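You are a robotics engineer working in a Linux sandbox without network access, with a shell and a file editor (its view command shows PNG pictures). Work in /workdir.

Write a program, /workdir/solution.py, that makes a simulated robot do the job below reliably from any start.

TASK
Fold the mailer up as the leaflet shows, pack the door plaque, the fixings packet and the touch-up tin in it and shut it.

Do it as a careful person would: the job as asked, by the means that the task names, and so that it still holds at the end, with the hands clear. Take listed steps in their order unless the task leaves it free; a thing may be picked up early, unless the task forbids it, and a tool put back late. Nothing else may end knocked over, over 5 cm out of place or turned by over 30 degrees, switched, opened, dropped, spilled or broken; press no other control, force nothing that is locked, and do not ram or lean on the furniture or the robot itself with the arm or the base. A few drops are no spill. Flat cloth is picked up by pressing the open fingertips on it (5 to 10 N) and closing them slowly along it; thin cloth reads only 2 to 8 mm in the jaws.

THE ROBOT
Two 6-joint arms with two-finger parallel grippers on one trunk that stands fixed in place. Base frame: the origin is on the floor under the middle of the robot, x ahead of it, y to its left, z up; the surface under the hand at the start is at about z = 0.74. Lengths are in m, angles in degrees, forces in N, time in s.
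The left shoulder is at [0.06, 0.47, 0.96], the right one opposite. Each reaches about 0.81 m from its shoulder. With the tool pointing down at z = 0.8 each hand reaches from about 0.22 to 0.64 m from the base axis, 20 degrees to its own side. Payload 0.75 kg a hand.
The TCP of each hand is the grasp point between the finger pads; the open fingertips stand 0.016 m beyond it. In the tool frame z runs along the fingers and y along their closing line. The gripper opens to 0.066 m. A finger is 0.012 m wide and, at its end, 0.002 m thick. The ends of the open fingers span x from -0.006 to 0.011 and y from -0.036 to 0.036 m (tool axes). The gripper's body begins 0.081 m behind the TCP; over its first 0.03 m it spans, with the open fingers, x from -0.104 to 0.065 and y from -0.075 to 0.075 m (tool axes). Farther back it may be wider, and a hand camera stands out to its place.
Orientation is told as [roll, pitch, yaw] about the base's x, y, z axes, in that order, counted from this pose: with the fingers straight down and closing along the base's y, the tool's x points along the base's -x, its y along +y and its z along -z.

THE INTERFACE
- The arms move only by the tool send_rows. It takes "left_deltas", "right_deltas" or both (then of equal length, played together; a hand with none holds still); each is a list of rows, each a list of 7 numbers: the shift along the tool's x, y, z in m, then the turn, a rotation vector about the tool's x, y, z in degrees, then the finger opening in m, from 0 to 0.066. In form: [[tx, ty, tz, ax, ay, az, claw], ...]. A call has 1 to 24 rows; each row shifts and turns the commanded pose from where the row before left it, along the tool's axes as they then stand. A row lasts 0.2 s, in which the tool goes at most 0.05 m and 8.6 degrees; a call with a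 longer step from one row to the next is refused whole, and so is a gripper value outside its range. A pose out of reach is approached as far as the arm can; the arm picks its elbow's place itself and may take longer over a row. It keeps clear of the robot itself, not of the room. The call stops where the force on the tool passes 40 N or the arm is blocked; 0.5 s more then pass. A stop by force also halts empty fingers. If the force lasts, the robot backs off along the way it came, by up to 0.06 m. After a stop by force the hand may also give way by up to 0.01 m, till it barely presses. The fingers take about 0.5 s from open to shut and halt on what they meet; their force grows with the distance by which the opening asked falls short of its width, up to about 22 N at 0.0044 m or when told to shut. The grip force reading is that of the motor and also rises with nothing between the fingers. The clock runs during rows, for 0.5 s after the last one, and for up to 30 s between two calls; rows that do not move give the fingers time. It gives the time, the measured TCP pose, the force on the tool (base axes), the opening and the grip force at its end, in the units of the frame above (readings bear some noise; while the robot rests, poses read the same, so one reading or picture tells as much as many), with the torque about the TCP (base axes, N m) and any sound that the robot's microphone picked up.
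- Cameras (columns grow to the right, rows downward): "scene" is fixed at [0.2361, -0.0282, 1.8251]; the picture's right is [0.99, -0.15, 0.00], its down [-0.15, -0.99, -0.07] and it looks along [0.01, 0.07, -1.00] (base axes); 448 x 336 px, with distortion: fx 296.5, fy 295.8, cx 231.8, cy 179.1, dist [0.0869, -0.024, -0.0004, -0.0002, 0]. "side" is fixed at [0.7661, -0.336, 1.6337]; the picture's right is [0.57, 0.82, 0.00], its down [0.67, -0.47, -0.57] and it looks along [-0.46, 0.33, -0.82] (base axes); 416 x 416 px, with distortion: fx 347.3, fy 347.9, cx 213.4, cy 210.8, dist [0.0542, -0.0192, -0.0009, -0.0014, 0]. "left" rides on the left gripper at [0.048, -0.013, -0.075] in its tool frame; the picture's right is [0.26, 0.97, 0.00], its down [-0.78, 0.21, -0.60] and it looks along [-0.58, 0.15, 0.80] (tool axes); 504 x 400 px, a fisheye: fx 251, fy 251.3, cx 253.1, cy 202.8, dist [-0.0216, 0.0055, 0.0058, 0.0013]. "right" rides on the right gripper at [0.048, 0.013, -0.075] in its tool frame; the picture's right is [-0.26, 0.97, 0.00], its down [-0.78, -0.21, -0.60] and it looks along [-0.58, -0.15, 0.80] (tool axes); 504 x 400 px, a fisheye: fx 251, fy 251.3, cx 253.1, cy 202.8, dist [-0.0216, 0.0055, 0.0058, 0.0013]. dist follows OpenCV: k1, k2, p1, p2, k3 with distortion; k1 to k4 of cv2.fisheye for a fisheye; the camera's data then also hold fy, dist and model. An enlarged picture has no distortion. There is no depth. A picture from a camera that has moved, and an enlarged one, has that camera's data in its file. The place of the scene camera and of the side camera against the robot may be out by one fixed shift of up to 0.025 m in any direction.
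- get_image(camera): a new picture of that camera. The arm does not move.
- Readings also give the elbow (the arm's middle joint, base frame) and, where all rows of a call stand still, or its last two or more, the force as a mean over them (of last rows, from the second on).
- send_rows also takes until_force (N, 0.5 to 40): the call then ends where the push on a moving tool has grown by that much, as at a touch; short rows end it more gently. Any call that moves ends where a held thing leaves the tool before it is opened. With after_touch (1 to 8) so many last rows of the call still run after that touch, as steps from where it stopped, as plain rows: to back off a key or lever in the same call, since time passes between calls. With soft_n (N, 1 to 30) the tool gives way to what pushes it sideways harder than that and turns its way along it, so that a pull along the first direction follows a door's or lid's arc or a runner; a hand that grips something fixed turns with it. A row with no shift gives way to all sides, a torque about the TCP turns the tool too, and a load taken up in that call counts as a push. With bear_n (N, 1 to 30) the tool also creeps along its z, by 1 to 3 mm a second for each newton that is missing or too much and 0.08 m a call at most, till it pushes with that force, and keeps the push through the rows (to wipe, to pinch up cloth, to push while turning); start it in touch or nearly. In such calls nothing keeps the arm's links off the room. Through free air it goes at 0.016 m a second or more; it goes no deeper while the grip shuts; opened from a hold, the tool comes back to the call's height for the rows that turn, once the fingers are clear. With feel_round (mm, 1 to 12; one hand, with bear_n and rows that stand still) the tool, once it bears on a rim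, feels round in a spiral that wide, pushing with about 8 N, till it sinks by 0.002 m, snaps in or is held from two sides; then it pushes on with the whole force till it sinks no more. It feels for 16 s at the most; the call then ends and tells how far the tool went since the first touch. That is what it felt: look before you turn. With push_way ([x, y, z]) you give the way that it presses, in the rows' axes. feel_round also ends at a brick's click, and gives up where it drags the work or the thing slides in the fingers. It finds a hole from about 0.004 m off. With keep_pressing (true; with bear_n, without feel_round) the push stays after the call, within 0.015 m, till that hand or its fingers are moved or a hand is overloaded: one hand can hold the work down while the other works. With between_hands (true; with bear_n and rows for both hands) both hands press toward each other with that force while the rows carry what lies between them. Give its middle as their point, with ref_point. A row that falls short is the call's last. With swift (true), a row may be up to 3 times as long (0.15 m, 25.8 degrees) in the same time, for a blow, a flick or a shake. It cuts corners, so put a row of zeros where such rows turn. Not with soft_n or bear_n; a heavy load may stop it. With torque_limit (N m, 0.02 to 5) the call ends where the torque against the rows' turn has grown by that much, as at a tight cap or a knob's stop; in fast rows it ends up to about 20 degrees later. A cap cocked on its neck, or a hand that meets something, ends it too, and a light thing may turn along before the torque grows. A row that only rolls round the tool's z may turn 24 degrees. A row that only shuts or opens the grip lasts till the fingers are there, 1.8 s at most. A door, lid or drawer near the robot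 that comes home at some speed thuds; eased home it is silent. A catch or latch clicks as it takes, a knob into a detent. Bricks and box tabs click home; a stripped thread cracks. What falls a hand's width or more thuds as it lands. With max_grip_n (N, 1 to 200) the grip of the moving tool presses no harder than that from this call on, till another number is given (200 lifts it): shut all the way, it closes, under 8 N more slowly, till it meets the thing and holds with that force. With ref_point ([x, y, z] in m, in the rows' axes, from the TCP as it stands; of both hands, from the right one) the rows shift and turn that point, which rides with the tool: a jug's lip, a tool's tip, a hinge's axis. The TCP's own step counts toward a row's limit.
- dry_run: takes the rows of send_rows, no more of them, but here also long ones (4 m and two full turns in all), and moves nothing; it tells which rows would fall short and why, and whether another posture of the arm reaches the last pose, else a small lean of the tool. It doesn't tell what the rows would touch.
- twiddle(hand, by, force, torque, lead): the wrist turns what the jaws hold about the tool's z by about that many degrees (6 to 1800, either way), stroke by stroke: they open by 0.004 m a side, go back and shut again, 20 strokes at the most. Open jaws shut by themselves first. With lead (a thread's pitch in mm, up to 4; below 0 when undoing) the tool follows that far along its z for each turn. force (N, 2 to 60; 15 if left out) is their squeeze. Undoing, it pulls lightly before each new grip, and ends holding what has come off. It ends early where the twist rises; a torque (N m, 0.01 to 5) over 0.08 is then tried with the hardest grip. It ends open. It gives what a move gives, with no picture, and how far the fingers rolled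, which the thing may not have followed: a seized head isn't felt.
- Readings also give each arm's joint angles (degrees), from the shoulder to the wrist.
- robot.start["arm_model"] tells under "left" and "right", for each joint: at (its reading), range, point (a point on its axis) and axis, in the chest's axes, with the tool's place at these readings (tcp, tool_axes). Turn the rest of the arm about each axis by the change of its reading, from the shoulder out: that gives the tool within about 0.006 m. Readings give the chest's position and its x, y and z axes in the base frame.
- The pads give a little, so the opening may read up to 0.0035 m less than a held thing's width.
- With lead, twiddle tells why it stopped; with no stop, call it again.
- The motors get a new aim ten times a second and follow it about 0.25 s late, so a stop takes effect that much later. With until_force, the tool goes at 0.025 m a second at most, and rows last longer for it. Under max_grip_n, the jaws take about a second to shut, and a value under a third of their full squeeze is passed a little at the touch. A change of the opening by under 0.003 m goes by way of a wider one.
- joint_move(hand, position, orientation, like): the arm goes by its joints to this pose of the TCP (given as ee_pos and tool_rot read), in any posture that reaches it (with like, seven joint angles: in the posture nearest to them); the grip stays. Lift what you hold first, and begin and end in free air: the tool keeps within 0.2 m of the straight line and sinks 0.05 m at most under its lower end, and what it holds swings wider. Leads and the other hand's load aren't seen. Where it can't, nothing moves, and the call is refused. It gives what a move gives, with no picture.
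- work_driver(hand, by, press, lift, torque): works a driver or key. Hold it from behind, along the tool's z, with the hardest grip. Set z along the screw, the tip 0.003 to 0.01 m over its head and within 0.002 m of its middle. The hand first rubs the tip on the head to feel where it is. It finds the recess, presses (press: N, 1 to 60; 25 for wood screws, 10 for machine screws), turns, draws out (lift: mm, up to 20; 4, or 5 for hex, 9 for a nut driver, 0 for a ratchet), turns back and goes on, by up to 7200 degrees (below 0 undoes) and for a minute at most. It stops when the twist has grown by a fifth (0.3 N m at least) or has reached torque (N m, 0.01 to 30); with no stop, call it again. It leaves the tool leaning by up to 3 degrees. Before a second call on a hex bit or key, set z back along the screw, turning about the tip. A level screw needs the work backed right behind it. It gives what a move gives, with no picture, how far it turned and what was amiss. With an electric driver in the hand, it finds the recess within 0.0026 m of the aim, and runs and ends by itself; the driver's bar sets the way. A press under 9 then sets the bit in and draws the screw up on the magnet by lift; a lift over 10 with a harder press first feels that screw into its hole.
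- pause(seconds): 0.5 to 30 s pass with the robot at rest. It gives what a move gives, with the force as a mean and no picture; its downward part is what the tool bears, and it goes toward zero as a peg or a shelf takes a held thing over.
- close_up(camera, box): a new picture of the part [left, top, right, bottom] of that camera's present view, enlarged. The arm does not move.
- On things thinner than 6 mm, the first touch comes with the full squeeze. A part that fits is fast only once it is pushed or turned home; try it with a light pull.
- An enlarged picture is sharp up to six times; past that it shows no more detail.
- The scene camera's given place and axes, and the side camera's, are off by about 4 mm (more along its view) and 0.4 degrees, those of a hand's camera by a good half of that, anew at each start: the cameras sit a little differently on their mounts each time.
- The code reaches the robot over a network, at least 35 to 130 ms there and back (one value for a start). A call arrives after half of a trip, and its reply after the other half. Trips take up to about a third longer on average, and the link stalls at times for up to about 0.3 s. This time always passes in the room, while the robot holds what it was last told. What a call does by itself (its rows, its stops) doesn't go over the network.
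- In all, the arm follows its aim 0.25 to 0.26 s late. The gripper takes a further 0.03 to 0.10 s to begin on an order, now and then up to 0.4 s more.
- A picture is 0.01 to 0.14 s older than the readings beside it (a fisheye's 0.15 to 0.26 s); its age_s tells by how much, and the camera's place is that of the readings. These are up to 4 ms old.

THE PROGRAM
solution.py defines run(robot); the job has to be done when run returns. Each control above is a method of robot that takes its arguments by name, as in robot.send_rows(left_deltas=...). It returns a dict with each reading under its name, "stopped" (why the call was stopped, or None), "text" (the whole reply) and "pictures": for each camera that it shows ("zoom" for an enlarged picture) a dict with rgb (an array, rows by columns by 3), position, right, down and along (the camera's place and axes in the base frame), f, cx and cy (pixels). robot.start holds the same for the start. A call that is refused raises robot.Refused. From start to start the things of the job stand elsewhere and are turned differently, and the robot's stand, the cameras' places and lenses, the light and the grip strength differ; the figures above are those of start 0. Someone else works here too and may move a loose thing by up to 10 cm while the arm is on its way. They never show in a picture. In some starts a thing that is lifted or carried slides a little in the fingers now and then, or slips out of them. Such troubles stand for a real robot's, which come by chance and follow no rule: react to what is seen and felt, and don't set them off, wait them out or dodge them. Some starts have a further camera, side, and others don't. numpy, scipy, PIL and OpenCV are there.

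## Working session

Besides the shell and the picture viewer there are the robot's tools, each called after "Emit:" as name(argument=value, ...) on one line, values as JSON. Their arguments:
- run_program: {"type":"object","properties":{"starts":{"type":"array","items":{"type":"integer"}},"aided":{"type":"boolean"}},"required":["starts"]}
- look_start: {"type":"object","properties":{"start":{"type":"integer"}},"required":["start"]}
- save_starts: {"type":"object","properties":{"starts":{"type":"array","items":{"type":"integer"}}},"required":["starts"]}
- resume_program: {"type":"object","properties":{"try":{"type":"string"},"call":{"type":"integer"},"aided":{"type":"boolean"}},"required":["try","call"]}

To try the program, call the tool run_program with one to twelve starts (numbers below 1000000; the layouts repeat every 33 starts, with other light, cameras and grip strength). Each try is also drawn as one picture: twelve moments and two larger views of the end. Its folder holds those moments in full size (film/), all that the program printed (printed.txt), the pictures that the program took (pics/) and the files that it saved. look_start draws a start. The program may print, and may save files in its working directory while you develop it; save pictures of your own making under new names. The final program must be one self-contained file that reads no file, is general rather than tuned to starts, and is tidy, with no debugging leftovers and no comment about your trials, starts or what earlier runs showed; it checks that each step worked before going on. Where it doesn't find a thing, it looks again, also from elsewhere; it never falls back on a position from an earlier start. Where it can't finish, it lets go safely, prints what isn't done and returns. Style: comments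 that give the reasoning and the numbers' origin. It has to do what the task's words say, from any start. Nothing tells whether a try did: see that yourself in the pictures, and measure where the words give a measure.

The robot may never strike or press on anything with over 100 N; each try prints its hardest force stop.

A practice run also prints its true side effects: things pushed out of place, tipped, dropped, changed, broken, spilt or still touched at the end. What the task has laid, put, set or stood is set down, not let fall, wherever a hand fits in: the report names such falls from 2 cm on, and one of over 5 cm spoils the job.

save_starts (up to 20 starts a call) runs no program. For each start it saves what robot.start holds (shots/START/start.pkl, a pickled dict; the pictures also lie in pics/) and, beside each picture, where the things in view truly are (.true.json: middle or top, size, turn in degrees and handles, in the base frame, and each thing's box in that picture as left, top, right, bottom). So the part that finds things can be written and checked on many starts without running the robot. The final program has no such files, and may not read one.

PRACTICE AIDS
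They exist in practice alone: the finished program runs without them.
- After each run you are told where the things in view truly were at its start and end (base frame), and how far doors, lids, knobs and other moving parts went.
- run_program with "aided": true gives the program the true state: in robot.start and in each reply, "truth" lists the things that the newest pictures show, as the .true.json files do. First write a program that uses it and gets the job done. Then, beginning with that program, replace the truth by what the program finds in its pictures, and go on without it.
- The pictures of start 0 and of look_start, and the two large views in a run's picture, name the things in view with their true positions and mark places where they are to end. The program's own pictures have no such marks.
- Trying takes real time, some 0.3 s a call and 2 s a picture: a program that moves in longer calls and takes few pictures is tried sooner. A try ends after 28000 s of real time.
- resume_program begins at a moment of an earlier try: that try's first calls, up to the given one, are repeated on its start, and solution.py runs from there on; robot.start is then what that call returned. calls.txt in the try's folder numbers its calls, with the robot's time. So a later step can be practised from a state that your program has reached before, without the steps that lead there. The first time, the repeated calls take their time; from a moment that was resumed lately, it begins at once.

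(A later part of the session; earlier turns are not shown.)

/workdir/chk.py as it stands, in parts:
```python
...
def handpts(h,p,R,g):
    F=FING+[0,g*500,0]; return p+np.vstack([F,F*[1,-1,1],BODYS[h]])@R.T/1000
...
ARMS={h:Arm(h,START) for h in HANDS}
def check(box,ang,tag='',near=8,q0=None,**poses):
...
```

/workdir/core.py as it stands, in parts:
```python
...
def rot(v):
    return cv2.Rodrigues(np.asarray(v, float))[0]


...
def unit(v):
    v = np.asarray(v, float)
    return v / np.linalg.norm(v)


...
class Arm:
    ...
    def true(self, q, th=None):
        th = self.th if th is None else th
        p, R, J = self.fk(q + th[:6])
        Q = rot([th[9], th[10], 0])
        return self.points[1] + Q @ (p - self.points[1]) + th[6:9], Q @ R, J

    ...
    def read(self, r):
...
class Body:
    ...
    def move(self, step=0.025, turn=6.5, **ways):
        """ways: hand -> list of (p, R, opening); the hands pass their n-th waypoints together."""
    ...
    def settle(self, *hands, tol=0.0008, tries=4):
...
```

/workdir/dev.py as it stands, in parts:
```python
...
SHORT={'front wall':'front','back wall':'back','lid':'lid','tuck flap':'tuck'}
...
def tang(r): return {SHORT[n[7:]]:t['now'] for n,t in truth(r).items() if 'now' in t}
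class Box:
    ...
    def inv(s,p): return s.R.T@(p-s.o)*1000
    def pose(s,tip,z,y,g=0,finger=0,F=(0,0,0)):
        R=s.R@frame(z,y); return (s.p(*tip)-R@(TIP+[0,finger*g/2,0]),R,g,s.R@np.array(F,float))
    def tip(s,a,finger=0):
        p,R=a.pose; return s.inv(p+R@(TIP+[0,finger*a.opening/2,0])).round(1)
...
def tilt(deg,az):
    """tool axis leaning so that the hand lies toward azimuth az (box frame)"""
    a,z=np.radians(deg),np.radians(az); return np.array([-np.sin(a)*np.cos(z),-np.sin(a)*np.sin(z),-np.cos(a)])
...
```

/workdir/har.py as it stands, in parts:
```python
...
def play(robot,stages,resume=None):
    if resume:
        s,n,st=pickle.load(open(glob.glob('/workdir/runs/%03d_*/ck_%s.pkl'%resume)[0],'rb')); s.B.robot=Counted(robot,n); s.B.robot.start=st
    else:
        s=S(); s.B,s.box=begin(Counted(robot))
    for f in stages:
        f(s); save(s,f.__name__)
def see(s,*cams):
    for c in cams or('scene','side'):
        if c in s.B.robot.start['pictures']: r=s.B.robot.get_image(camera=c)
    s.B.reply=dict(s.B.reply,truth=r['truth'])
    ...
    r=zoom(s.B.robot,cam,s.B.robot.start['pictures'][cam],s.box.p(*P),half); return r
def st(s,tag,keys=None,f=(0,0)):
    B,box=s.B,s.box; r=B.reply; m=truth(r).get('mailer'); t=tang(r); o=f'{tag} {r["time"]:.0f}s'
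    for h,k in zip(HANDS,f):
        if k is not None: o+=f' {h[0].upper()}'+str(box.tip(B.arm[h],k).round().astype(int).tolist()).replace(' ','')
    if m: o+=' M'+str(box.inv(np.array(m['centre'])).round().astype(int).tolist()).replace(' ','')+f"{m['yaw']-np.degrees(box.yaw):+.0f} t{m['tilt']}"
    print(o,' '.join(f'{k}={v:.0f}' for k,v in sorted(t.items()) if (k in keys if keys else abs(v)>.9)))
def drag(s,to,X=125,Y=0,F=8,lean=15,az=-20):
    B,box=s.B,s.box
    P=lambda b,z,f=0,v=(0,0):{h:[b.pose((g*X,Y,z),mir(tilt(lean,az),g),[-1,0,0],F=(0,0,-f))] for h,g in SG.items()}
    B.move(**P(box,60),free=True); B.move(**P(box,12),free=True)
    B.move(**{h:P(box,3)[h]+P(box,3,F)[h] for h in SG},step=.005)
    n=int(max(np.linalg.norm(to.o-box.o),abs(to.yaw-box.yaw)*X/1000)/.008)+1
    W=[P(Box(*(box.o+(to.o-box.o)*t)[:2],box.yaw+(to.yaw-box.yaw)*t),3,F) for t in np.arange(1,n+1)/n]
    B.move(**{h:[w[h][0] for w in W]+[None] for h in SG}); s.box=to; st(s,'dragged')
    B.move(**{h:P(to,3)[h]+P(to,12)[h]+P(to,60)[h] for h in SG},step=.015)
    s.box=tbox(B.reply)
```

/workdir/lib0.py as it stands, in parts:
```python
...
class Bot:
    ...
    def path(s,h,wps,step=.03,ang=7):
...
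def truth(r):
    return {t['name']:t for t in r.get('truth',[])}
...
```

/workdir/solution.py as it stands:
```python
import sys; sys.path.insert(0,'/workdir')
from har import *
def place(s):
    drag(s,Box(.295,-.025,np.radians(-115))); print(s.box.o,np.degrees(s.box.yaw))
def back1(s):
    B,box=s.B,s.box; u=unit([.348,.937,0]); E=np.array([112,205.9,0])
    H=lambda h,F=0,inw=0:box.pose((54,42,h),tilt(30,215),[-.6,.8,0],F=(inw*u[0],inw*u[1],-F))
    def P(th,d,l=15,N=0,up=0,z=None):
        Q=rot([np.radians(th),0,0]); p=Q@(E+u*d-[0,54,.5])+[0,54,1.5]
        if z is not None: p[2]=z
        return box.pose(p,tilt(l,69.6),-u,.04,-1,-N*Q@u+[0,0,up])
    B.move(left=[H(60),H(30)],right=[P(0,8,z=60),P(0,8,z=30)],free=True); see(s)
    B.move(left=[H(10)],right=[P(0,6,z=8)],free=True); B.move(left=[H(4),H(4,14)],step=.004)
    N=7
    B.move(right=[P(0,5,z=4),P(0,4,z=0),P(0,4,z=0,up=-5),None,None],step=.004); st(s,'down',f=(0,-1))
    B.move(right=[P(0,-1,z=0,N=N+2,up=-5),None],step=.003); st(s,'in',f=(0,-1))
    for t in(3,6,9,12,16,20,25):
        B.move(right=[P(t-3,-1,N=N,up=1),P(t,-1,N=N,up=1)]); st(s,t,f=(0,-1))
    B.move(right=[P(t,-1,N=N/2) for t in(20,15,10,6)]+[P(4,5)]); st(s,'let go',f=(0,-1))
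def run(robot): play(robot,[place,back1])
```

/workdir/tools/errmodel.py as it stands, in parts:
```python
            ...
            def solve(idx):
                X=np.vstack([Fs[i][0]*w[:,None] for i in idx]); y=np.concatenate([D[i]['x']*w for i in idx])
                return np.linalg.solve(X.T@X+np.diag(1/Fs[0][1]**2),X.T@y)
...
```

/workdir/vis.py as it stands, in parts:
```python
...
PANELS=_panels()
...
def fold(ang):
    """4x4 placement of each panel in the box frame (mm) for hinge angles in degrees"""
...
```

View /workdir/view/a.png

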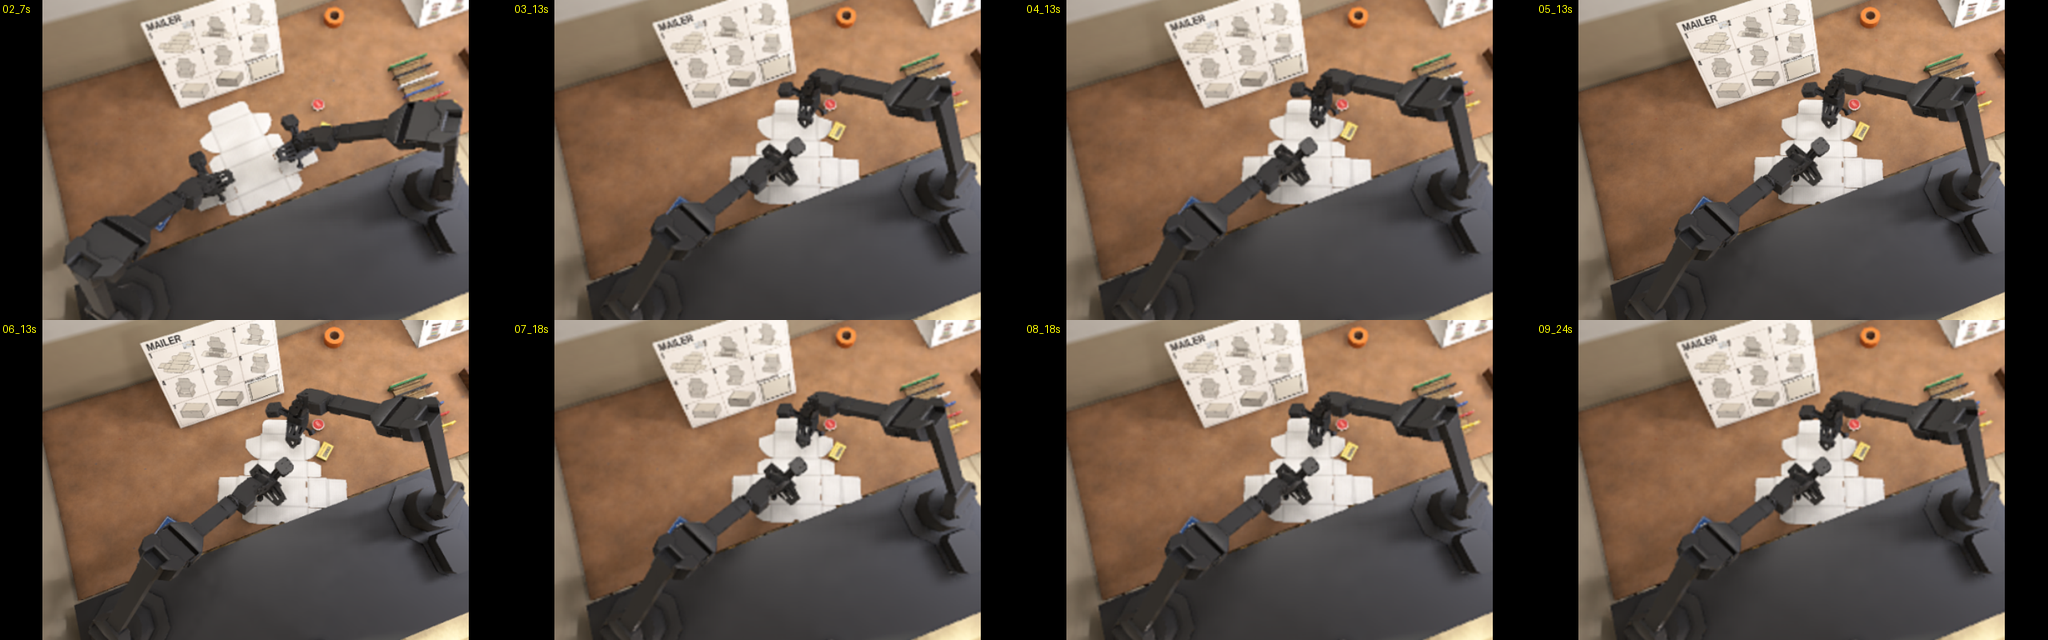

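```bash
cd /workdir; python3 - <<'E'
import sys; sys.path.insert(0,'/workdir')
from chk import *
box=Box(.30,-.03,np.radians(-110))
def reading(h,pose,F):
    a=ARMS[h]; q=a.ik(pose[0],pose[1],a.q); J=a.fk(q)[2]
    dq=np.linalg.solve(J,[0,0,0,0,0,-1]); half=(LAG[1]-LAG[0])/2*STIFFNESS; half[1]*=np.hypot(*(pose[0]-a.points[1])[:2])/.5
    print(np.degrees(q).round(),'dq',dq.round(2))
    Ji=np.linalg.inv(J.T)[3:]
    print((Ji*half).round(0).T.tolist())
    print('desc',(Ji@(half*np.sign(dq))).round(0))
for tip,l,az in(((54,42,4),30,215),((54,42,4),40,215),((0,0,4),30,200),((-125,0,4),15,180)):
    reading('left',box.pose(tip,tilt(l,az),[-.6,.8,0]),14)
E
grep -n "44 N" runs/036*/printed.txt | head -2
```

```text
[ 63.  51.  73.  13.  27. -20.] dq [-0.    2.09 -0.34  0.78 -1.7  -0.87]
[[-1.0, -0.0, 0.0], [5.0, -11.0, -8.0], [-6.0, 12.0, 1.0], [0.0, 1.0, -0.0], [1.0, -1.0, 1.0], [-0.0, -0.0, 0.0]]
desc [ 12. -20. -10.]
[ 62.  49.  83.  43.  12. -50.] dq [ 0.    2.3  -0.56  5.66 -1.28 -5.78]
[[-1.0, -0.0, -0.0], [5.0, -9.0, -9.0], [-5.0, 10.0, 1.0], [-0.0, 3.0, -1.0], [1.0, -1.0, 0.0], [-0.0, -1.0, 1.0]]
desc [  8. -15. -12.]
[ 59.  42.  92.  39.  25. -49.] dq [ 0.    2.31 -0.3   2.72 -1.56 -2.99]
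[[-1.0, -0.0, -0.0], [4.0, -7.0, -8.0], [-6.0, 9.0, 1.0], [-0.0, 1.0, -1.0], [1.0, -0.0, 1.0], [-0.0, -1.0, 0.0]]
desc [  8. -15. -10.]
[ 48.  38.  95.  20.  41. -41.] dq [-0.    2.26 -0.08  0.86 -2.05 -1.15]
[[-1.0, -1.0, 0.0], [5.0, -5.0, -7.0], [-7.0, 8.0, 0.0], [-0.0, 0.0, -0.0], [1.0, -0.0, 1.0], [-0.0, -0.0, 0.0]]
desc [ 11. -11.  -8.]
6:   >> 16.2 ['stopped in row 7 (left hand): the force on the tool passed its limit at 44 N (the readings are from after the stop); the commanded pose is now the measured one']
```

```bash
cd /workdir; python3 - <<'E'
import re
t=open('har.py').read()
t=t.replace("if k is not None: o+=f' {h[0].upper()}'+str(box.tip(B.arm[h],k).round().astype(int).tolist()).replace(' ','')",
"if k is not None: o+=f' {h[0].upper()}'+ints(box.tip(B.arm[h],k))+('F'+ints(box.R.T@B.arm[h].force) if force else '')")
t=t.replace("def st(s,tag,keys=None,f=(0,0)):","def ints(v): return str(np.round(v).astype(int).tolist()).replace(' ','')\ndef st(s,tag,keys=None,f=(0,0),force=False):")
t=t.replace("def drag(s,to,X=125,Y=0,F=8,lean=15,az=-20):","def drag(s,to,X=110,Y=40,F=8,lean=15,az=0):")
open('har.py','w').write(t)
t=open('solution.py').read()
t=t.replace("B.move(left=[H(4),H(4,14)],step=.004)","B.move(left=[H(4)],step=.004); st(s,'touch',force=True)\n    for F in(4,8,11,14): B.move(left=[H(4,F)]); st(s,F,force=True)")
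open('solution.py','w').write(t)
E
```

```text
(no output)
```

Emit:
run_program(starts=[27], aided=true)

```text
start 27: the program ran to its end; ended at 33 s after 25 calls; force stops 0; side effects: mailer is still touched; picture: runs/037_start27/film.png
truly, at the start (base frame, m): mailer middle [0.324, -0.002, 0.741], turned -87.0 degrees; door plaque middle [0.3, 0.336, 0.748], turned 127.0 degrees; mailer inside top [0.328, -0.002, 0.743], turned -87.0 degrees; fixings packet middle [0.381, -0.291, 0.748], turned 132.0 degrees; touch-up tin middle [0.486, -0.314, 0.748], turned -162.0 degrees; mailer left back ear middle [0.403, 0.116, 0.741], turned to 0.0 degrees (shut 90.0, open 0.0); mailer left lid wing middle [0.49, 0.112, 0.741], turned to 0.0 degrees (shut 90.0, open 0.0); mailer left outer wall middle [0.317, 0.124, 0.741], turned to -0.0 degrees (shut 90.0, open 0.0); mailer left wall top middle [0.316, 0.16, 0.741], turned to 0.0 degrees (shut 90.0, open 0.0); mailer back wall middle [0.41, 0.002, 0.741], turned to -0.0 degrees (shut 90.0, open 0.0); mailer left inner wall middle [0.314, 0.195, 0.741], turned to 0.0 degrees (shut 90.0, open 0.0); mailer lid middle [0.495, 0.006, 0.741], turned to -0.0 degrees (shut 90.0, open 0.0); mailer left front ear middle [0.233, 0.107, 0.741], turned to -0.0 degrees (shut 90.0, open 0.0); mailer tuck flap middle [0.576, 0.011, 0.741], turned to -0.0 degrees (shut 90.0, open 0.0); mailer front wall middle [0.238, -0.006, 0.741], turned to 0.0 degrees (shut 90.0, open 0.0); mailer right back ear middle [0.414, -0.111, 0.741], turned to 0.0 degrees (shut 90.0, open 0.0)
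truly, at the end (base frame, m): mailer middle [0.305, -0.028, 0.741], turned -111.0 degrees; door plaque middle [0.3, 0.336, 0.748], turned 127.0 degrees; mailer inside top [0.309, -0.03, 0.743], turned -111.0 degrees; fixings packet middle [0.381, -0.291, 0.748], turned 132.0 degrees; touch-up tin middle [0.486, -0.314, 0.748], turned -162.0 degrees; mailer right lid wing middle [0.427, -0.189, 0.742], turned to -0.0 degrees (shut 90.0, open 0.0); mailer back wall middle [0.386, -0.059, 0.742], turned to 0.2 degrees (shut 90.0, open 0.0); mailer right back ear middle [0.343, -0.165, 0.742], turned to 0.1 degrees (shut 90.0, open 0.0); mailer right outer wall middle [0.26, -0.146, 0.742], turned to 0.0 degrees (shut 90.0, open 0.0); mailer lid middle [0.465, -0.09, 0.742], turned to -0.3 degrees (shut 90.0, open 0.0); mailer tuck flap middle [0.541, -0.119, 0.742], turned to 0.1 degrees (shut 90.0, open 0.0); mailer right wall top middle [0.247, -0.179, 0.742], turned to 0.2 degrees (shut 90.0, open 0.0); mailer front wall middle [0.224, 0.003, 0.742], turned to 0.0 degrees (shut 90.0, open 0.0); mailer right front ear middle [0.185, -0.104, 0.742], turned to 0.1 degrees (shut 90.0, open 0.0); mailer right inner wall middle [0.234, -0.212, 0.742], turned to -0.0 degrees (shut 90.0, open 0.0); mailer left back ear middle [0.425, 0.047, 0.742], turned to 0.1 degrees (shut 90.0, open 0.0)
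truly, parts that move: mailer left back ear turns from 90 (shut) to 0 (open) degrees: 0 at the start, 0 to 0.1 on the way, 0.1 at the end; mailer left lid wing turns from 90 (shut) to 0 (open) degrees: 0 at the start, 0 to 0 on the way, 0 at the end; mailer left outer wall turns from 90 (shut) to 0 (open) degrees: -0 at the start, -0 to -0 on the way, -0 at the end; mailer left wall top turns from 90 (shut) to 0 (open) degrees: 0 at the start, 0 to 0.4 on the way, 0.4 at the end; mailer back wall turns from 90 (shut) to 0 (open) degrees: -0 at the start, -0 to 0.2 on the way, 0.2 at the end; mailer left inner wall turns from 90 (shut) to 0 (open) degrees: 0 at the start, 0 to 0 on the way, -0 at the end; mailer lid turns from 90 (shut) to 0 (open) degrees: -0 at the start, -0.3 to -0 on the way, -0.3 at the end; mailer left front ear turns from 90 (shut) to 0 (open) degrees: -0 at the start, -0 to 0.1 on the way, 0.1 at the end
dragged 9s L[-116,39,3] R[111,45,3] M[-3,7,1]+4 t0 
[ 0.3  -0.02  0.74] -111.0
== place call 6
touch 17s L[54,44,7]F[-12,-14,10] R[106,192,14]F[-2,2,4] M[3,3,1]+0 t0 
4 18s L[54,45,7]F[2,5,12] R[106,192,13]F[0,1,5] M[4,4,1]+0 t0 
8 19s L[54,45,6]F[8,10,18] R[107,191,13]F[-1,1,5] M[4,4,1]+0 t0 
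11 19s L[54,45,6]F[3,6,21] R[107,191,13]F[0,1,4] M[4,4,1]+0 t0 
14 20s L[54,45,6]F[2,3,24] R[107,191,13]F[2,-1,4] M[4,4,1]+0 t0 
down 22s L[54,45,6] R[113,209,3] M[4,4,1]+0 t0 
in 24s L[54,45,6] R[113,209,4] M[3,3,1]+0 t0 
3 25s L[54,45,6] R[105,193,7] M[3,3,1]+0 t0 
6 26s L[54,45,6] R[108,191,14] M[3,3,1]+0 t0 
9 27s L[54,45,6] R[107,191,23] M[3,3,1]+0 t0 
12 28s L[54,45,6] R[107,189,29] M[3,3,1]+0 t0 
16 29s L[54,45,6] R[106,186,39] M[3,3,1]+0 t0 
20 30s L[54,45,6] R[107,183,49] M[3,3,1]+0 t0 
25 31s L[54,45,6] R[107,178,60] M[3,3,1]+0 t0 
let go 33s L[54,45,6] R[113,209,10] M[3,3,1]+0 t0 
== back1 call 25
```

```bash
cd /workdir; python3 - <<'E'
import sys,json,glob; sys.path.insert(0,'/workdir')
from dev import *
acc={}
for f in glob.glob('shots/*/pics/000_s*.true.json'):
    d=json.load(open(f)); d=d if isinstance(d,list) else d.get('things',d); T={t['name']:t for t in d}
    if 'mailer' not in T: continue
    b=tbox({'truth':d})
    for n,t in T.items():
        if 'now' in t: acc.setdefault(SHORT[n[7:]],[]).append([b.inv(np.array(t['centre'])),b.inv(np.array(t['pivot']))])
LOC={k:np.mean(v,0).round(1) for k,v in acc.items()}
for k in LOC: LOC[k][:,2]=0
print({k:v[:,:2].tolist() for k,v in LOC.items()}); pickle.dump(LOC,open('cache/loc.pkl','wb'))
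E
cat >> har.py <<'E'
LOC=pickle.load(open('/workdir/cache/loc.pkl','rb')); LAST={}
def tbox(r):
    T=truth(r); LAST.update(tang(r)); F=fold(LAST); A,W=[],[]
    if 'mailer' in T: A.append([0,0]); W.append(T['mailer']['centre'][:2])
    now=tang(r)
    for n,t in T.items():
        if 'now' not in t: continue
        k=SHORT[n[7:]]; j=k; ok=True
        while PANELS[j]['parent']: ok&=j in now; j=PANELS[j]['parent']
        if ok:
            for p,w in zip(LOC[k],(t['centre'],t['pivot'])): A.append((F[k][:3,:3]@p+F[k][:3,3])[:2]); W.append(w[:2])
    A=np.array(A)/1000; W=np.array(W); a,w=A-A.mean(0),W-W.mean(0)
    yaw=np.arctan2(np.sum(a[:,0]*w[:,1]-a[:,1]*w[:,0]),np.sum(a*w)) if len(A)>3 else np.radians(T['mailer']['yaw'])
    return Box(*(W.mean(0)-rot([0,0,yaw])[:2,:2]@A.mean(0)),yaw)
def fix(s): s.box=tbox(s.B.reply); return s.box
E
cat > solution.py <<'E'
import sys; sys.path.insert(0,'/workdir')
from har import *
def place(s):
    drag(s,Box(.295,-.025,np.radians(-115))); print(s.box.o,np.degrees(s.box.yaw))
u=unit([.348,.937,0]); E=np.array([112,205.9,0])
def P(s,th,d,l=15,N=0,up=0,z=None):
    Q=rot([np.radians(th),0,0]); p=Q@(E+u*d-[0,54,.5])+[0,54,1.5]
    if z is not None: p[2]=z
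    return s.box.pose(p,tilt(l,69.6),-u,.04,-1,-N*Q@u+[0,0,up])
def hold1(s):
    B,box=s.B,s.box
    H=lambda h,F=0,inw=0:box.pose((54,40,h),tilt(30,215),[-.6,.8,0],F=(inw*u[0],inw*u[1],-F))
    B.move(left=[H(60),H(30)],right=[P(s,0,8,z=60),P(s,0,8,z=30)],free=True); see(s)
    B.move(left=[H(12)],right=[P(s,0,8,z=12)],free=True); B.settle('left','right'); st(s,'over',force=True,f=(0,-1)); B.move(left=[H(6),H(6,14),None],step=.003); st(s,'held',force=True); fix(s)
def back1(s):
    B=s.B
    N=7
    B.move(right=[P(s,0,5,z=4),P(s,0,4,z=0),P(s,0,4,z=0,up=-5),None,None],step=.004); st(s,'down',f=(0,-1))
    B.move(right=[P(s,0,-1,z=0,N=N+2,up=-5),None],step=.003); st(s,'in',f=(0,-1),force=True)
    for t in(3,6,9,12,16,20,25):
        B.move(right=[P(s,t-3,-1,N=N,up=1),P(s,t,-1,N=N,up=1)]); st(s,t,f=(0,-1))
    B.move(right=[P(s,t,-1,N=N/2) for t in(20,15,10,6)]+[P(s,4,5)]); st(s,'let go',f=(0,-1))
def run(robot): play(robot,[place,hold1,back1])
E
```

```text
{'innerR': [[197.2, -0.1], [165.3, -0.1]], 'topR': [[161.9, -0.0], [158.4, -0.2]], 'outerR': [[126.1, -0.0], [93.5, 0.1]], 'earFR': [[113.7, -85.3], [89.8, -87.4]], 'earBR': [[113.8, 85.2], [89.9, 87.4]], 'outerL': [[-126.0, -0.1], [-93.2, 0.0]], 'front': [[0.3, -86.3], [0.2, -54.0]], 'topL': [[-161.7, 0.0], [-158.2, -0.0]], 'wingR': [[105.7, 171.4], [81.9, 169.9]], 'earBL': [[-113.8, 85.2], [-89.8, 87.3]], 'back': [[0.1, 86.6], [0.1, 54.0]], 'earFL': [[-113.7, -85.2], [-89.9, -87.2]], 'innerL': [[-197.0, -0.2], [-164.9, -0.0]], 'wingL': [[-105.8, 171.5], [-81.8, 169.6]], 'lid': [[0.0, 171.4], [0.1, 118.9]], 'tuck': [[0.2, 252.6], [0.1, 223.6]]}
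```

Emit:
run_program(starts=[27], aided=true)

```text
start 27: the program ran to its end; ended at 35 s after 25 calls; force stops 0; side effects: mailer is still touched; picture: runs/038_start27/film.png
truly, at the start (base frame, m): mailer middle [0.324, -0.002, 0.741], turned -87.0 degrees; door plaque middle [0.3, 0.336, 0.748], turned 127.0 degrees; mailer inside top [0.328, -0.002, 0.743], turned -87.0 degrees; fixings packet middle [0.381, -0.291, 0.748], turned 132.0 degrees; touch-up tin middle [0.486, -0.314, 0.748], turned -162.0 degrees; mailer left back ear middle [0.403, 0.116, 0.741], turned to 0.0 degrees (shut 90.0, open 0.0); mailer left lid wing middle [0.49, 0.112, 0.741], turned to 0.0 degrees (shut 90.0, open 0.0); mailer left outer wall middle [0.317, 0.124, 0.741], turned to -0.0 degrees (shut 90.0, open 0.0); mailer left wall top middle [0.316, 0.16, 0.741], turned to 0.0 degrees (shut 90.0, open 0.0); mailer back wall middle [0.41, 0.002, 0.741], turned to -0.0 degrees (shut 90.0, open 0.0); mailer left inner wall middle [0.314, 0.195, 0.741], turned to 0.0 degrees (shut 90.0, open 0.0); mailer lid middle [0.495, 0.006, 0.741], turned to -0.0 degrees (shut 90.0, open 0.0); mailer left front ear middle [0.233, 0.107, 0.741], turned to -0.0 degrees (shut 90.0, open 0.0); mailer tuck flap middle [0.576, 0.011, 0.741], turned to -0.0 degrees (shut 90.0, open 0.0); mailer front wall middle [0.238, -0.006, 0.741], turned to 0.0 degrees (shut 90.0, open 0.0); mailer right back ear middle [0.414, -0.111, 0.741], turned to 0.0 degrees (shut 90.0, open 0.0)
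truly, at the end (base frame, m): mailer middle [0.302, -0.025, 0.741], turned -111.0 degrees; door plaque middle [0.3, 0.336, 0.748], turned 127.0 degrees; mailer inside top [0.305, -0.026, 0.743], turned -111.0 degrees; fixings packet middle [0.381, -0.291, 0.748], turned 132.0 degrees; touch-up tin middle [0.486, -0.314, 0.748], turned -162.0 degrees; mailer right lid wing middle [0.423, -0.186, 0.742], turned to 0.4 degrees (shut 90.0, open 0.0); mailer back wall middle [0.382, -0.056, 0.742], turned to 0.8 degrees (shut 90.0, open 0.0); mailer right back ear middle [0.339, -0.162, 0.742], turned to 0.1 degrees (shut 90.0, open 0.0); mailer right outer wall middle [0.256, -0.142, 0.742], turned to 0.0 degrees (shut 90.0, open 0.0); mailer lid middle [0.461, -0.087, 0.742], turned to -1.1 degrees (shut 90.0, open 0.0); mailer right wall top middle [0.243, -0.175, 0.742], turned to 0.3 degrees (shut 90.0, open 0.0); mailer tuck flap middle [0.537, -0.117, 0.742], turned to -0.1 degrees (shut 90.0, open 0.0); mailer front wall middle [0.221, 0.007, 0.742], turned to 0.1 degrees (shut 90.0, open 0.0); mailer right front ear middle [0.181, -0.1, 0.742], turned to 0.1 degrees (shut 90.0, open 0.0); mailer right inner wall middle [0.23, -0.208, 0.742], turned to 0.1 degrees (shut 90.0, open 0.0); mailer left back ear middle [0.422, 0.05, 0.742], turned to 0.1 degrees (shut 90.0, open 0.0)
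truly, parts that move: mailer left back ear turns from 90 (shut) to 0 (open) degrees: 0 at the start, 0 to 0.2 on the way, 0.1 at the end; mailer left lid wing turns from 90 (shut) to 0 (open) degrees: 0 at the start, 0 to 0.1 on the way, 0.1 at the end; mailer left outer wall turns from 90 (shut) to 0 (open) degrees: -0 at the start, -0 to -0 on the way, -0 at the end; mailer left wall top turns from 90 (shut) to 0 (open) degrees: 0 at the start, 0 to 0.5 on the way, 0.5 at the end; mailer back wall turns from 90 (shut) to 0 (open) degrees: -0 at the start, -0 to 7.4 on the way, 0.8 at the end; mailer left inner wall turns from 90 (shut) to 0 (open) degrees: 0 at the start, 0 to 0 on the way, -0 at the end; mailer lid turns from 90 (shut) to 0 (open) degrees: -0 at the start, -1.1 to 6.7 on the way, -1.1 at the end; mailer left front ear turns from 90 (shut) to 0 (open) degrees: -0 at the start, -0 to 0.1 on the way, 0.1 at the end
dragged 9s L[-116,39,3] R[112,45,4] M[-3,6,1]+4 t0 
[ 0.3  -0.02  0.74] -111.41562265037163
== place call 6
over 20s L[53,39,12]F[0,-2,-8] R[116,212,10]F[0,0,4] M[0,0,1]+0 t0 
held 22s L[55,40,6]F[8,6,24] R[110,193,14]F[-1,0,3] M[0,0,1]+0 t0 
== hold1 call 15
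down 24s L[55,40,6] R[113,210,1] M[0,0,1]+0 t0 
in 26s L[55,40,6]F[6,5,25] R[113,210,1]F[-2,20,15] M[0,0,1]+0 t0 
3 27s L[55,40,6] R[111,205,9] M[0,0,1]+0 t0 back=2 lid=1 wingR=1
6 28s L[55,40,6] R[111,204,18] M[0,0,1]+0 t0 back=4 lid=3 wingR=3
9 29s L[55,40,6] R[111,203,26] M[0,0,1]+0 t0 back=6 lid=5 wingR=4
12 30s L[54,40,6] R[111,202,34] M[0,0,1]+0 t0 back=7 lid=7 wingR=6
16 31s L[54,40,6] R[106,188,41] M[0,0,1]+0 t0 lid=-1
20 32s L[54,40,6] R[107,184,51] M[0,0,1]+0 t0 lid=-1
25 33s L[54,40,6] R[106,179,63] M[0,0,1]+0 t0 lid=-1
let go 35s L[54,40,6] R[113,212,10] M[0,0,1]+0 t0 lid=-1
== back1 call 25
```

```bash
cd /workdir; python3 - <<'E'
t=open('har.py').read()
t=t.replace("' '.join(f'{k}={v:.0f}' for k,v in sorted(t.items()) if (k in keys if keys else abs(v)>.9))","' '.join(f'{k}={v:g}' for k,v in sorted(t.items()) if (k in keys if keys else abs(v)>.9))")
open('har.py','w').write(t)
t=open('solution.py').read()
t=t[:t.index('def back1')]+'''def back1(s):
    B=s.B; K=('back','lid','wingR'); p=lambda tag:st(s,tag,K,f=(None,-1))
    for k in range(2):
        B.move(right=[P(s,0,5,3,z=4),P(s,0,4,3,z=0),P(s,0,4,3,z=0,up=-3),None,None],step=.004); p('down')
        B.move(right=[P(s,0,-1,3,z=0,N=10,up=-2),None],step=.003); p('in')
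        B.move(right=[P(s,0,-1,3,z=0,N=10,up=-8),None],step=.003); p('dig')
        for l in(15,28): B.move(right=[P(s,0,-1,l,z=2*np.sin(np.radians(l))/2,N=10,up=-3)]); p(l)
        B.move(right=[P(s,1,-1,28,N=8,up=1),P(s,2.5,-1,28,N=8,up=1)]); p('up')
        B.move(right=[P(s,2,-1,28,N=4),P(s,1.5,0,28,N=2),P(s,1.5,1,28),P(s,1.5,5,28)],step=.002); p('let go')
def run(robot): play(robot,[back1],(38,'hold1'))
'''
open('solution.py','w').write(t)
E
```

```text
(no output)
```

Emit:
resume_program(try="038_start27", call=15, aided=true)

```text
start 27: the program ran to its end; ended at 42 s after 14 calls; force stops 0; side effects: mailer is still touched; picture: runs/039_start27/film.png
truly, at the start (base frame, m): mailer middle [0.324, -0.002, 0.741], turned -87.0 degrees; door plaque middle [0.3, 0.336, 0.748], turned 127.0 degrees; mailer inside top [0.328, -0.002, 0.743], turned -87.0 degrees; fixings packet middle [0.381, -0.291, 0.748], turned 132.0 degrees; touch-up tin middle [0.486, -0.314, 0.748], turned -162.0 degrees; mailer left back ear middle [0.403, 0.116, 0.741], turned to 0.0 degrees (shut 90.0, open 0.0); mailer left lid wing middle [0.49, 0.112, 0.741], turned to 0.0 degrees (shut 90.0, open 0.0); mailer left outer wall middle [0.317, 0.124, 0.741], turned to -0.0 degrees (shut 90.0, open 0.0); mailer left wall top middle [0.316, 0.16, 0.741], turned to 0.0 degrees (shut 90.0, open 0.0); mailer back wall middle [0.41, 0.002, 0.741], turned to -0.0 degrees (shut 90.0, open 0.0); mailer left inner wall middle [0.314, 0.195, 0.741], turned to 0.0 degrees (shut 90.0, open 0.0); mailer lid middle [0.495, 0.006, 0.741], turned to -0.0 degrees (shut 90.0, open 0.0); mailer left front ear middle [0.233, 0.107, 0.741], turned to -0.0 degrees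 (shut 90.0, open 0.0); mailer tuck flap middle [0.576, 0.011, 0.741], turned to -0.0 degrees (shut 90.0, open 0.0); mailer front wall middle [0.238, -0.006, 0.741], turned to 0.0 degrees (shut 90.0, open 0.0); mailer right back ear middle [0.414, -0.111, 0.741], turned to 0.0 degrees (shut 90.0, open 0.0)
truly, at the end (base frame, m): mailer middle [0.302, -0.025, 0.741], turned -112.0 degrees; door plaque middle [0.3, 0.336, 0.748], turned 127.0 degrees; mailer inside top [0.305, -0.027, 0.743], turned -112.0 degrees; fixings packet middle [0.381, -0.291, 0.748], turned 132.0 degrees; touch-up tin middle [0.486, -0.314, 0.748], turned -162.0 degrees; mailer right lid wing middle [0.422, -0.187, 0.741], turned to 0.0 degrees (shut 90.0, open 0.0); mailer back wall middle [0.382, -0.057, 0.741], turned to 0.0 degrees (shut 90.0, open 0.0); mailer right back ear middle [0.339, -0.162, 0.742], turned to 0.1 degrees (shut 90.0, open 0.0); mailer right outer wall middle [0.255, -0.142, 0.742], turned to 0.0 degrees (shut 90.0, open 0.0); mailer lid middle [0.461, -0.088, 0.742], turned to -0.0 degrees (shut 90.0, open 0.0); mailer right wall top middle [0.242, -0.176, 0.742], turned to 0.2 degrees (shut 90.0, open 0.0); mailer tuck flap middle [0.537, -0.118, 0.742], turned to 0.0 degrees (shut 90.0, open 0.0); mailer front wall middle [0.222, 0.007, 0.742], turned to 0.1 degrees (shut 90.0, open 0.0); mailer right front ear middle [0.181, -0.1, 0.742], turned to 0.1 degrees (shut 90.0, open 0.0); mailer right inner wall middle [0.229, -0.208, 0.742], turned to -0.0 degrees (shut 90.0, open 0.0); mailer left back ear middle [0.423, 0.05, 0.742], turned to 0.1 degrees (shut 90.0, open 0.0)
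truly, parts that move: mailer left back ear turns from 90 (shut) to 0 (open) degrees: 0 at the start, 0 to 0.1 on the way, 0.1 at the end; mailer left lid wing turns from 90 (shut) to 0 (open) degrees: 0 at the start, 0 to 0 on the way, 0 at the end; mailer left outer wall turns from 90 (shut) to 0 (open) degrees: -0 at the start, -0 to -0 on the way, -0 at the end; mailer left wall top turns from 90 (shut) to 0 (open) degrees: 0 at the start, 0 to 0.4 on the way, 0.4 at the end; mailer back wall turns from 90 (shut) to 0 (open) degrees: -0 at the start, -0 to 2.1 on the way, 0 at the end; mailer left inner wall turns from 90 (shut) to 0 (open) degrees: 0 at the start, 0 to 0 on the way, 0 at the end; mailer lid turns from 90 (shut) to 0 (open) degrees: -0 at the start, -0 to 1.4 on the way, -0 at the end; mailer left front ear turns from 90 (shut) to 0 (open) degrees: -0 at the start, -0 to 0.1 on the way, 0.1 at the end
down 24s R[112,211,1] M[1,0,1]-1 t0 back=0 lid=-0 wingR=-0
in 26s R[110,206,1] M[1,0,1]-1 t0 back=0 lid=-0 wingR=-0
dig 27s R[110,206,1] M[0,0,1]-1 t0 back=0 lid=-0 wingR=-0
15 28s R[110,206,1] M[0,0,1]-1 t0 back=0.2 lid=-0 wingR=0.1
28 29s R[110,206,2] M[0,0,1]-1 t0 back=0.3 lid=-0 wingR=0
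up 30s R[110,206,10] M[0,0,1]-1 t0 back=2.1 lid=1.4 wingR=1.3
let go 32s R[113,211,3] M[0,0,1]-1 t0 back=0 lid=-0 wingR=0.5
down 34s R[112,210,1] M[0,0,1]-1 t0 back=0 lid=-0 wingR=-0
in 36s R[111,206,1] M[0,0,1]-1 t0 back=0 lid=-0 wingR=-0
dig 37s R[110,206,1] M[0,0,1]-1 t0 back=0 lid=-0 wingR=-0
15 38s R[110,206,1] M[0,0,1]-1 t0 back=0.1 lid=-0 wingR=0.2
28 39s R[110,206,2] M[0,0,1]-1 t0 back=0.3 lid=-0 wingR=-0
up 40s R[111,206,8] M[0,0,1]-1 t0 back=1.7 lid=0.9 wingR=1.3
let go 42s R[113,210,4] M[0,0,1]-1 t0 back=0 lid=-0 wingR=0
== back1 call 29
```

```bash
cd /workdir; python3 - <<'E'
t=open('solution.py').read()
t=t[:t.index('def back1')]+'''def back1(s):
    B=s.B; K=('back','lid','wingR'); p=lambda tag:st(s,tag,K,f=(None,-1))
    for N,l in((7,5),(12,5)):
        B.move(right=[P(s,0,5,l,z=4),P(s,0,4,l,z=0),P(s,0,4,l,z=0,up=-3),None,P(s,0,-1,l,z=0,N=N,up=-2),None,P(s,0,-1,l,z=0,N=N,up=-6),None],step=.004); p('dig')
        for t in(6,12,16,20,24,28):
            B.move(right=[P(s,t-3,-1,l+t/2,N=N,up=1),P(s,t,-1,l+t/2,N=N,up=1)]); p(t)
            if t>6 and tang(B.reply)['lid']<2: break
        B.move(right=[P(s,t,-1,l),P(s,t,12,l),P(s,5,10,l)]); p('let go'); fix(s)
def run(robot): play(robot,[back1],(38,'hold1'))
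'''
open('solution.py','w').write(t)
E
```

```text
(no output)
```

Emit:
resume_program(try="038_start27", call=15, aided=true)

```text
start 27: the program ran to its end; ended at 45 s after 15 calls; force stops 0; side effects: mailer is still touched; picture: runs/040_start27/film.png
truly, at the start (base frame, m): mailer middle [0.324, -0.002, 0.741], turned -87.0 degrees; door plaque middle [0.3, 0.336, 0.748], turned 127.0 degrees; mailer inside top [0.328, -0.002, 0.743], turned -87.0 degrees; fixings packet middle [0.381, -0.291, 0.748], turned 132.0 degrees; touch-up tin middle [0.486, -0.314, 0.748], turned -162.0 degrees; mailer left back ear middle [0.403, 0.116, 0.741], turned to 0.0 degrees (shut 90.0, open 0.0); mailer left lid wing middle [0.49, 0.112, 0.741], turned to 0.0 degrees (shut 90.0, open 0.0); mailer left outer wall middle [0.317, 0.124, 0.741], turned to -0.0 degrees (shut 90.0, open 0.0); mailer left wall top middle [0.316, 0.16, 0.741], turned to 0.0 degrees (shut 90.0, open 0.0); mailer back wall middle [0.41, 0.002, 0.741], turned to -0.0 degrees (shut 90.0, open 0.0); mailer left inner wall middle [0.314, 0.195, 0.741], turned to 0.0 degrees (shut 90.0, open 0.0); mailer lid middle [0.495, 0.006, 0.741], turned to -0.0 degrees (shut 90.0, open 0.0); mailer left front ear middle [0.233, 0.107, 0.741], turned to -0.0 degrees (shut 90.0, open 0.0); mailer tuck flap middle [0.576, 0.011, 0.741], turned to -0.0 degrees (shut 90.0, open 0.0); mailer front wall middle [0.238, -0.006, 0.741], turned to 0.0 degrees (shut 90.0, open 0.0); mailer right back ear middle [0.414, -0.111, 0.741], turned to 0.0 degrees (shut 90.0, open 0.0)
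truly, at the end (base frame, m): mailer middle [0.302, -0.025, 0.741], turned -112.0 degrees; door plaque middle [0.3, 0.336, 0.748], turned 127.0 degrees; mailer inside top [0.305, -0.026, 0.743], turned -112.0 degrees; fixings packet middle [0.381, -0.291, 0.748], turned 132.0 degrees; touch-up tin middle [0.486, -0.314, 0.748], turned -162.0 degrees; mailer right lid wing middle [0.421, -0.187, 0.747], turned to -0.1 degrees (shut 90.0, open 0.0); mailer back wall middle [0.382, -0.057, 0.741], turned to 0.0 degrees (shut 90.0, open 0.0); mailer right back ear middle [0.338, -0.162, 0.742], turned to 0.1 degrees (shut 90.0, open 0.0); mailer right outer wall middle [0.255, -0.142, 0.742], turned to 0.0 degrees (shut 90.0, open 0.0); mailer lid middle [0.46, -0.088, 0.747], turned to 5.8 degrees (shut 90.0, open 0.0); mailer tuck flap middle [0.535, -0.118, 0.755], turned to -0.4 degrees (shut 90.0, open 0.0); mailer right wall top middle [0.241, -0.175, 0.742], turned to 0.2 degrees (shut 90.0, open 0.0); mailer front wall middle [0.221, 0.007, 0.742], turned to 0.1 degrees (shut 90.0, open 0.0); mailer right front ear middle [0.18, -0.099, 0.742], turned to 0.1 degrees (shut 90.0, open 0.0); mailer right inner wall middle [0.228, -0.208, 0.742], turned to -0.0 degrees (shut 90.0, open 0.0); mailer left back ear middle [0.423, 0.049, 0.742], turned to 0.1 degrees (shut 90.0, open 0.0)
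truly, parts that move: mailer left back ear turns from 90 (shut) to 0 (open) degrees: 0 at the start, 0 to 0.1 on the way, 0.1 at the end; mailer left lid wing turns from 90 (shut) to 0 (open) degrees: 0 at the start, 0 to 0 on the way, 0 at the end; mailer left outer wall turns from 90 (shut) to 0 (open) degrees: -0 at the start, -0 to -0 on the way, -0 at the end; mailer left wall top turns from 90 (shut) to 0 (open) degrees: 0 at the start, 0 to 0 on the way, 0 at the end; mailer back wall turns from 90 (shut) to 0 (open) degrees: -0 at the start, -0 to 12.2 on the way, 0 at the end; mailer left inner wall turns from 90 (shut) to 0 (open) degrees: 0 at the start, 0 to 0 on the way, 0 at the end; mailer lid turns from 90 (shut) to 0 (open) degrees: -0 at the start, -0 to 27.6 on the way, 5.8 at the end; mailer left front ear turns from 90 (shut) to 0 (open) degrees: -0 at the start, -0 to -0 on the way, -0 at the end
dig 25s R[111,206,1] M[1,0,1]-1 t0 back=0 lid=-0 wingR=-0
6 27s R[111,205,18] M[1,0,1]-1 t0 back=4.1 lid=3 wingR=2.7
12 28s R[110,202,33] M[0,0,1]-1 t0 back=7.4 lid=6.5 wingR=5.2
16 29s R[111,199,44] M[0,0,1]-1 t0 back=10 lid=8.8 wingR=7
20 30s R[111,196,53] M[0,0,1]-1 t0 back=12.2 lid=11.2 wingR=8.2
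24 31s R[107,180,60] M[0,0,1]-1 t0 back=0 lid=0.3 wingR=0.1
let go 33s R[114,216,14] M[0,0,1]-1 t0 back=0 lid=0.3 wingR=0.1
dig 37s R[111,206,1] M[0,0,1]-0 t0 back=0 lid=0.3 wingR=0.1
6 38s R[112,204,17] M[0,0,1]-0 t0 back=3.6 lid=3.8 wingR=3.1
12 39s R[112,201,33] M[0,0,1]-0 t0 back=5.9 lid=9.4 wingR=6.2
16 40s R[111,198,42] M[0,0,1]-0 t0 back=8 lid=11.1 wingR=7.9
20 41s R[111,194,52] M[0,0,1]-0 t0 back=9.7 lid=14.6 wingR=10.6
24 42s R[111,188,61] M[0,0,1]-0 t0 back=10.3 lid=20.7 wingR=12.1
28 43s R[111,180,66] M[0,0,1]-0 t0 back=10.4 lid=27.6 wingR=12.9
let go 45s R[114,215,15] M[0,0,1]-0 t0 back=0 lid=5.8 wingR=-0.1
== back1 call 30
```

```bash
cd /workdir; cat > /tmp/c1.py <<'E'
import sys; sys.path.insert(0,'/workdir')
from chk import *
def wallpose(box,th,X,r,alpha,off,g,t=0,flip=1):
    """pinch on the back wall's corner; off = degrees by which the axis leaves the wall's plane toward the inside"""
    Q=rot([np.radians(th),0,0]); a,o=np.radians([alpha,off])
    ax=Q@np.array([np.cos(a)*np.cos(o),np.sin(a)*np.cos(o),np.sin(o)])
    return box.pose(Q@[X,r,t]+[0,54,1.5],-ax,flip*Q[:,2],g)
if __name__=='__main__':
  for box in(Box(.30,-.025,np.radians(-110)),Box(.40,0,np.radians(-90))):
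    for th,off,g in((28,12,.024),(28,12,.003),(45,5,.003),(54,0,.024),(70,0,.003),(95,0,.003),(120,0,.003),(142,0,.003)):
      for flip in(1,-1):
        p=wallpose(box,th,76,60,38,off,g,0,flip); W=handpts('right',*p[:3]); low=W[W[:,2]<.855]
        check(box,{'back':th,'lid':5},f'{th} f{flip} x{low[:,0].min():.3f}',right=p)
E
python3 /tmp/c1.py
```

```text
28 f1 x0.320 R:[23,43,111,89,59,-85] lowbody6 wingR=-0
28 f-1 x0.285 R:[23,43,113,90,59,94] lowbody4 wingR=-0
28 f1 x0.320 R:[23,43,111,89,59,-85] lowbody6 back=-1 lid=-1 earBR=-1 wingR=-1
28 f-1 x0.285 R:[23,43,113,90,59,94] lowbody4 back=-1 lid=-1 earBR=-1 wingR=-1
45 f1 x0.307 R:[26,37,117,94,55,-100] lowbody30 back=0 lid=0 earBR=0 wingR=0
45 f-1 x0.279 R:[25,37,118,95,55,78] lowbody19 back=0 lid=0 earBR=0 wingR=-1
54 f1 x0.303 R:[27,35,119,95,54,-108] lowbody40 wingR=-0
54 f-1 x0.278 R:[26,36,120,96,54,71] lowbody18 wingR=0
70 f1 x0.283 R:[33,28,127,108,43,-126] lowbody58 back=1 lid=0 earBR=1 wingR=-0
70 f-1 x0.263 R:[33,29,128,109,43,53] lowbody29 back=1 lid=0 earBR=1 wingR=0
95 f1 x0.213 R:[47,22,136,151,32,-173]LIM lowbody59 back=1 lid=0 earBR=1 wingR=-0
95 f-1 x0.209 R:[46,23,137,151,34,6] lowbody37 back=1 lid=0 earBR=1 wingR=0
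120 f1 x0.166 R:[63,26,140,-162,45,139] lowbody40 back=1 lid=0 earBR=1 wingR=-0
120 f-1 x0.167 R:[63,27,140,197,46,-40]LIM lowbody22 back=1 lid=0 earBR=1 wingR=0
142 f1 x0.089 R:[76,38,137,-141,64,118] lowbody6 back=1 lid=0 earBR=1 wingR=-0
142 f-1 x0.091 R:[75,38,138,218,65,-61]LIM lowbody3 back=1 lid=0 innerR=3 earBR=1 wingR=0
28 f1 x0.483 R:[23,77,32,62,87,-45]LIM lowbody6 wingR=-0
28 f-1 x0.463 R:[23,75,37,62,86,133]LIM lowbody4 wingR=-0
28 f1 x0.483 R:[23,77,32,62,87,-45]LIM lowbody6 back=-1 lid=-1 earBR=-1 wingR=-1
28 f-1 x0.463 R:[23,75,37,62,86,133]LIM lowbody4 back=-1 lid=-1 earBR=-1 wingR=-1
45 f1 x0.472 R:[24,66,51,62,78,-64] lowbody30 back=0 lid=0 earBR=0 wingR=0
45 f-1 x0.457 R:[23,65,53,63,78,114] lowbody19 back=0 lid=0 earBR=0 wingR=-1
54 f1 x0.468 R:[24,63,56,63,77,-73] lowbody40 wingR=-0
54 f-1 x0.457 R:[24,62,58,63,76,105] lowbody18 wingR=0
70 f1 x0.441 R:[26,51,75,65,62,-92] lowbody58 back=1 lid=0 earBR=1 wingR=-0
70 f-1 x0.425 R:[26,51,76,65,62,87] lowbody29 back=1 lid=0 earBR=1 wingR=0
95 f1 x0.371 R:[31,39,98,82,41,-128] lowbody59 back=1 lid=0 earBR=1 wingR=-0
95 f-1 x0.371 R:[30,39,98,83,41,51] lowbody37 back=1 lid=0 earBR=1 wingR=0
120 f1 x0.314 R:[37,35,115,129,35,-189]LIM lowbody40 back=1 lid=0 earBR=1 wingR=-0
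120 f-1 x0.317 R:[37,36,115,129,35,-9] lowbody22 back=1 lid=0 earBR=1 wingR=0
142 f1 x0.258 R:[43,41,122,-198,51,127]LIM lowbody6 back=1 lid=0 earBR=1 wingR=-0
142 f-1 x0.262 R:[42,41,122,161,52,-53] lowbody3 back=1 lid=0 innerR=3 earBR=1 wingR=0
```

```bash
cd /workdir; cat >> har.py <<'E'
def torque(th,most,k):
    """hinge moment at th degrees for a hinge that has been bent to `most` before"""
    most=max(most,th,12); return max(0,k*np.radians(th-.65*(most-12)))
def RX(d): return rot([np.radians(d),0,0])
def notch(box,th,X,r,alpha,off,g,t=-1.5,most=0,T=0,k=1.0,load=1):
    """lower finger under the back wall's right corner"""
    Q=RX(th); a,o=np.radians([alpha,off]); ax=Q@np.array([np.cos(a)*np.cos(o),np.sin(a)*np.cos(o),np.sin(o)])
    f=load*torque(th,most,k)/(r/1000)
    return box.pose(Q@[X,r,t]+[0,54,1.5],-ax,-Q[:,2],g,1,Q@[0,-T*f,f])
E
cat > /tmp/c1.py <<'E'
import sys; sys.path.insert(0,'/workdir')
from chk import *
from har import *
box=Box(.302,-.025,np.radians(-111)); H=box.pose((56,28,7),tilt(40,229),[-.75,.66,0])
for th,X,r,al,off,t in((28,112,76,28,18,-9),(28,76,57,28,18,-9),(28,76,57,28,18,-5),(36,76,58,28,10,-3),(45,76,58,28,0,-1.5),(60,76,58,28,-8,-1.5),(80,76,58,30,-12,-1.5),(97,76,58,32,-15,-1.5)):
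    p=notch(box,th,X,r,al,off,.036,t); W=handpts('right',*p[:3]); low=W[W[:,2]<.855]
    check(box,{'back':th,'lid':5},f'{th} x{low[:,0].min():.3f}',right=p,left=H)
W=handpts('left',*H[:3]); print(W[W[:,2]<.855][:,0].min())
u=unit([.348,.937,0]); E=np.array([112,205.9,0])
for th,l in((0,35),(30,38),(55,38)):
    p=RX(th)@(E-7*u-[0,54,3])+[0,54,1.5]; p[2]=max(p[2],1)
    check(box,{'back':th,'lid':5},str(th),left=H,right=box.pose(p,tilt(l,60),-u,.04,-1))
E
python3 /tmp/c1.py
```

```text
28 x0.255  R:[21,35,127,105,55,82] lowbody20 wingR=4 L:[67,47,88,-29,7,32] lowbody29 | hands 94
28 x0.252  R:[28,38,123,111,52,82] lowbody11 back=4 lid=5 earBR=-1 wingR=-1 L:[67,47,88,-29,7,32] lowbody29 | hands 60
28 x0.250  R:[28,37,124,111,52,82] lowbody14 back=0 lid=1 earBR=-1 wingR=-1 L:[67,47,88,-29,7,32] lowbody29 | hands 59
36 x0.250  R:[27,38,125,112,58,73] lowbody15 back=0 lid=1 earBR=-1 wingR=-1 L:[67,47,88,-29,7,32] lowbody29 | hands 59
45 x0.256  R:[26,40,124,110,64,64] lowbody4 back=1 lid=1 earBR=1 wingR=1 L:[67,47,88,-29,7,32] lowbody29 | hands 57
60 x0.260  R:[27,38,126,110,64,52] lowbody-0 back=1 lid=2 earBR=3 wingR=-1 L:[67,47,88,-29,7,32] lowbody29 | hands 50
80 x0.239  R:[32,32,131,116,55,35] lowbody10 back=2 lid=2 earBR=3 wingR=3 L:[67,47,88,-29,7,32] lowbody29 | hands 36
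97 x0.214  R:[39,27,135,126,46,18] lowbody23 back=2 lid=2 earBR=4 wingR=4 L:[67,47,88,-29,7,32] lowbody29 lid=-1 tuck=-1 wingR=0 | hands 24
0.20084638080496023
0          L:[67,47,88,-29,7,32] lowbody29 R:[22,47,82,37,67,-48] lowbody42 wingR=-1 | hands 130
30         L:[67,47,88,-29,7,32] lowbody29 R:[23,38,85,38,73,-45] lowbody107 wingR=6 | hands 114
55         L:[67,47,88,-29,7,32] lowbody29 R:[26,28,92,39,73,-41] lowbody154 wingR=8 | hands 71
```

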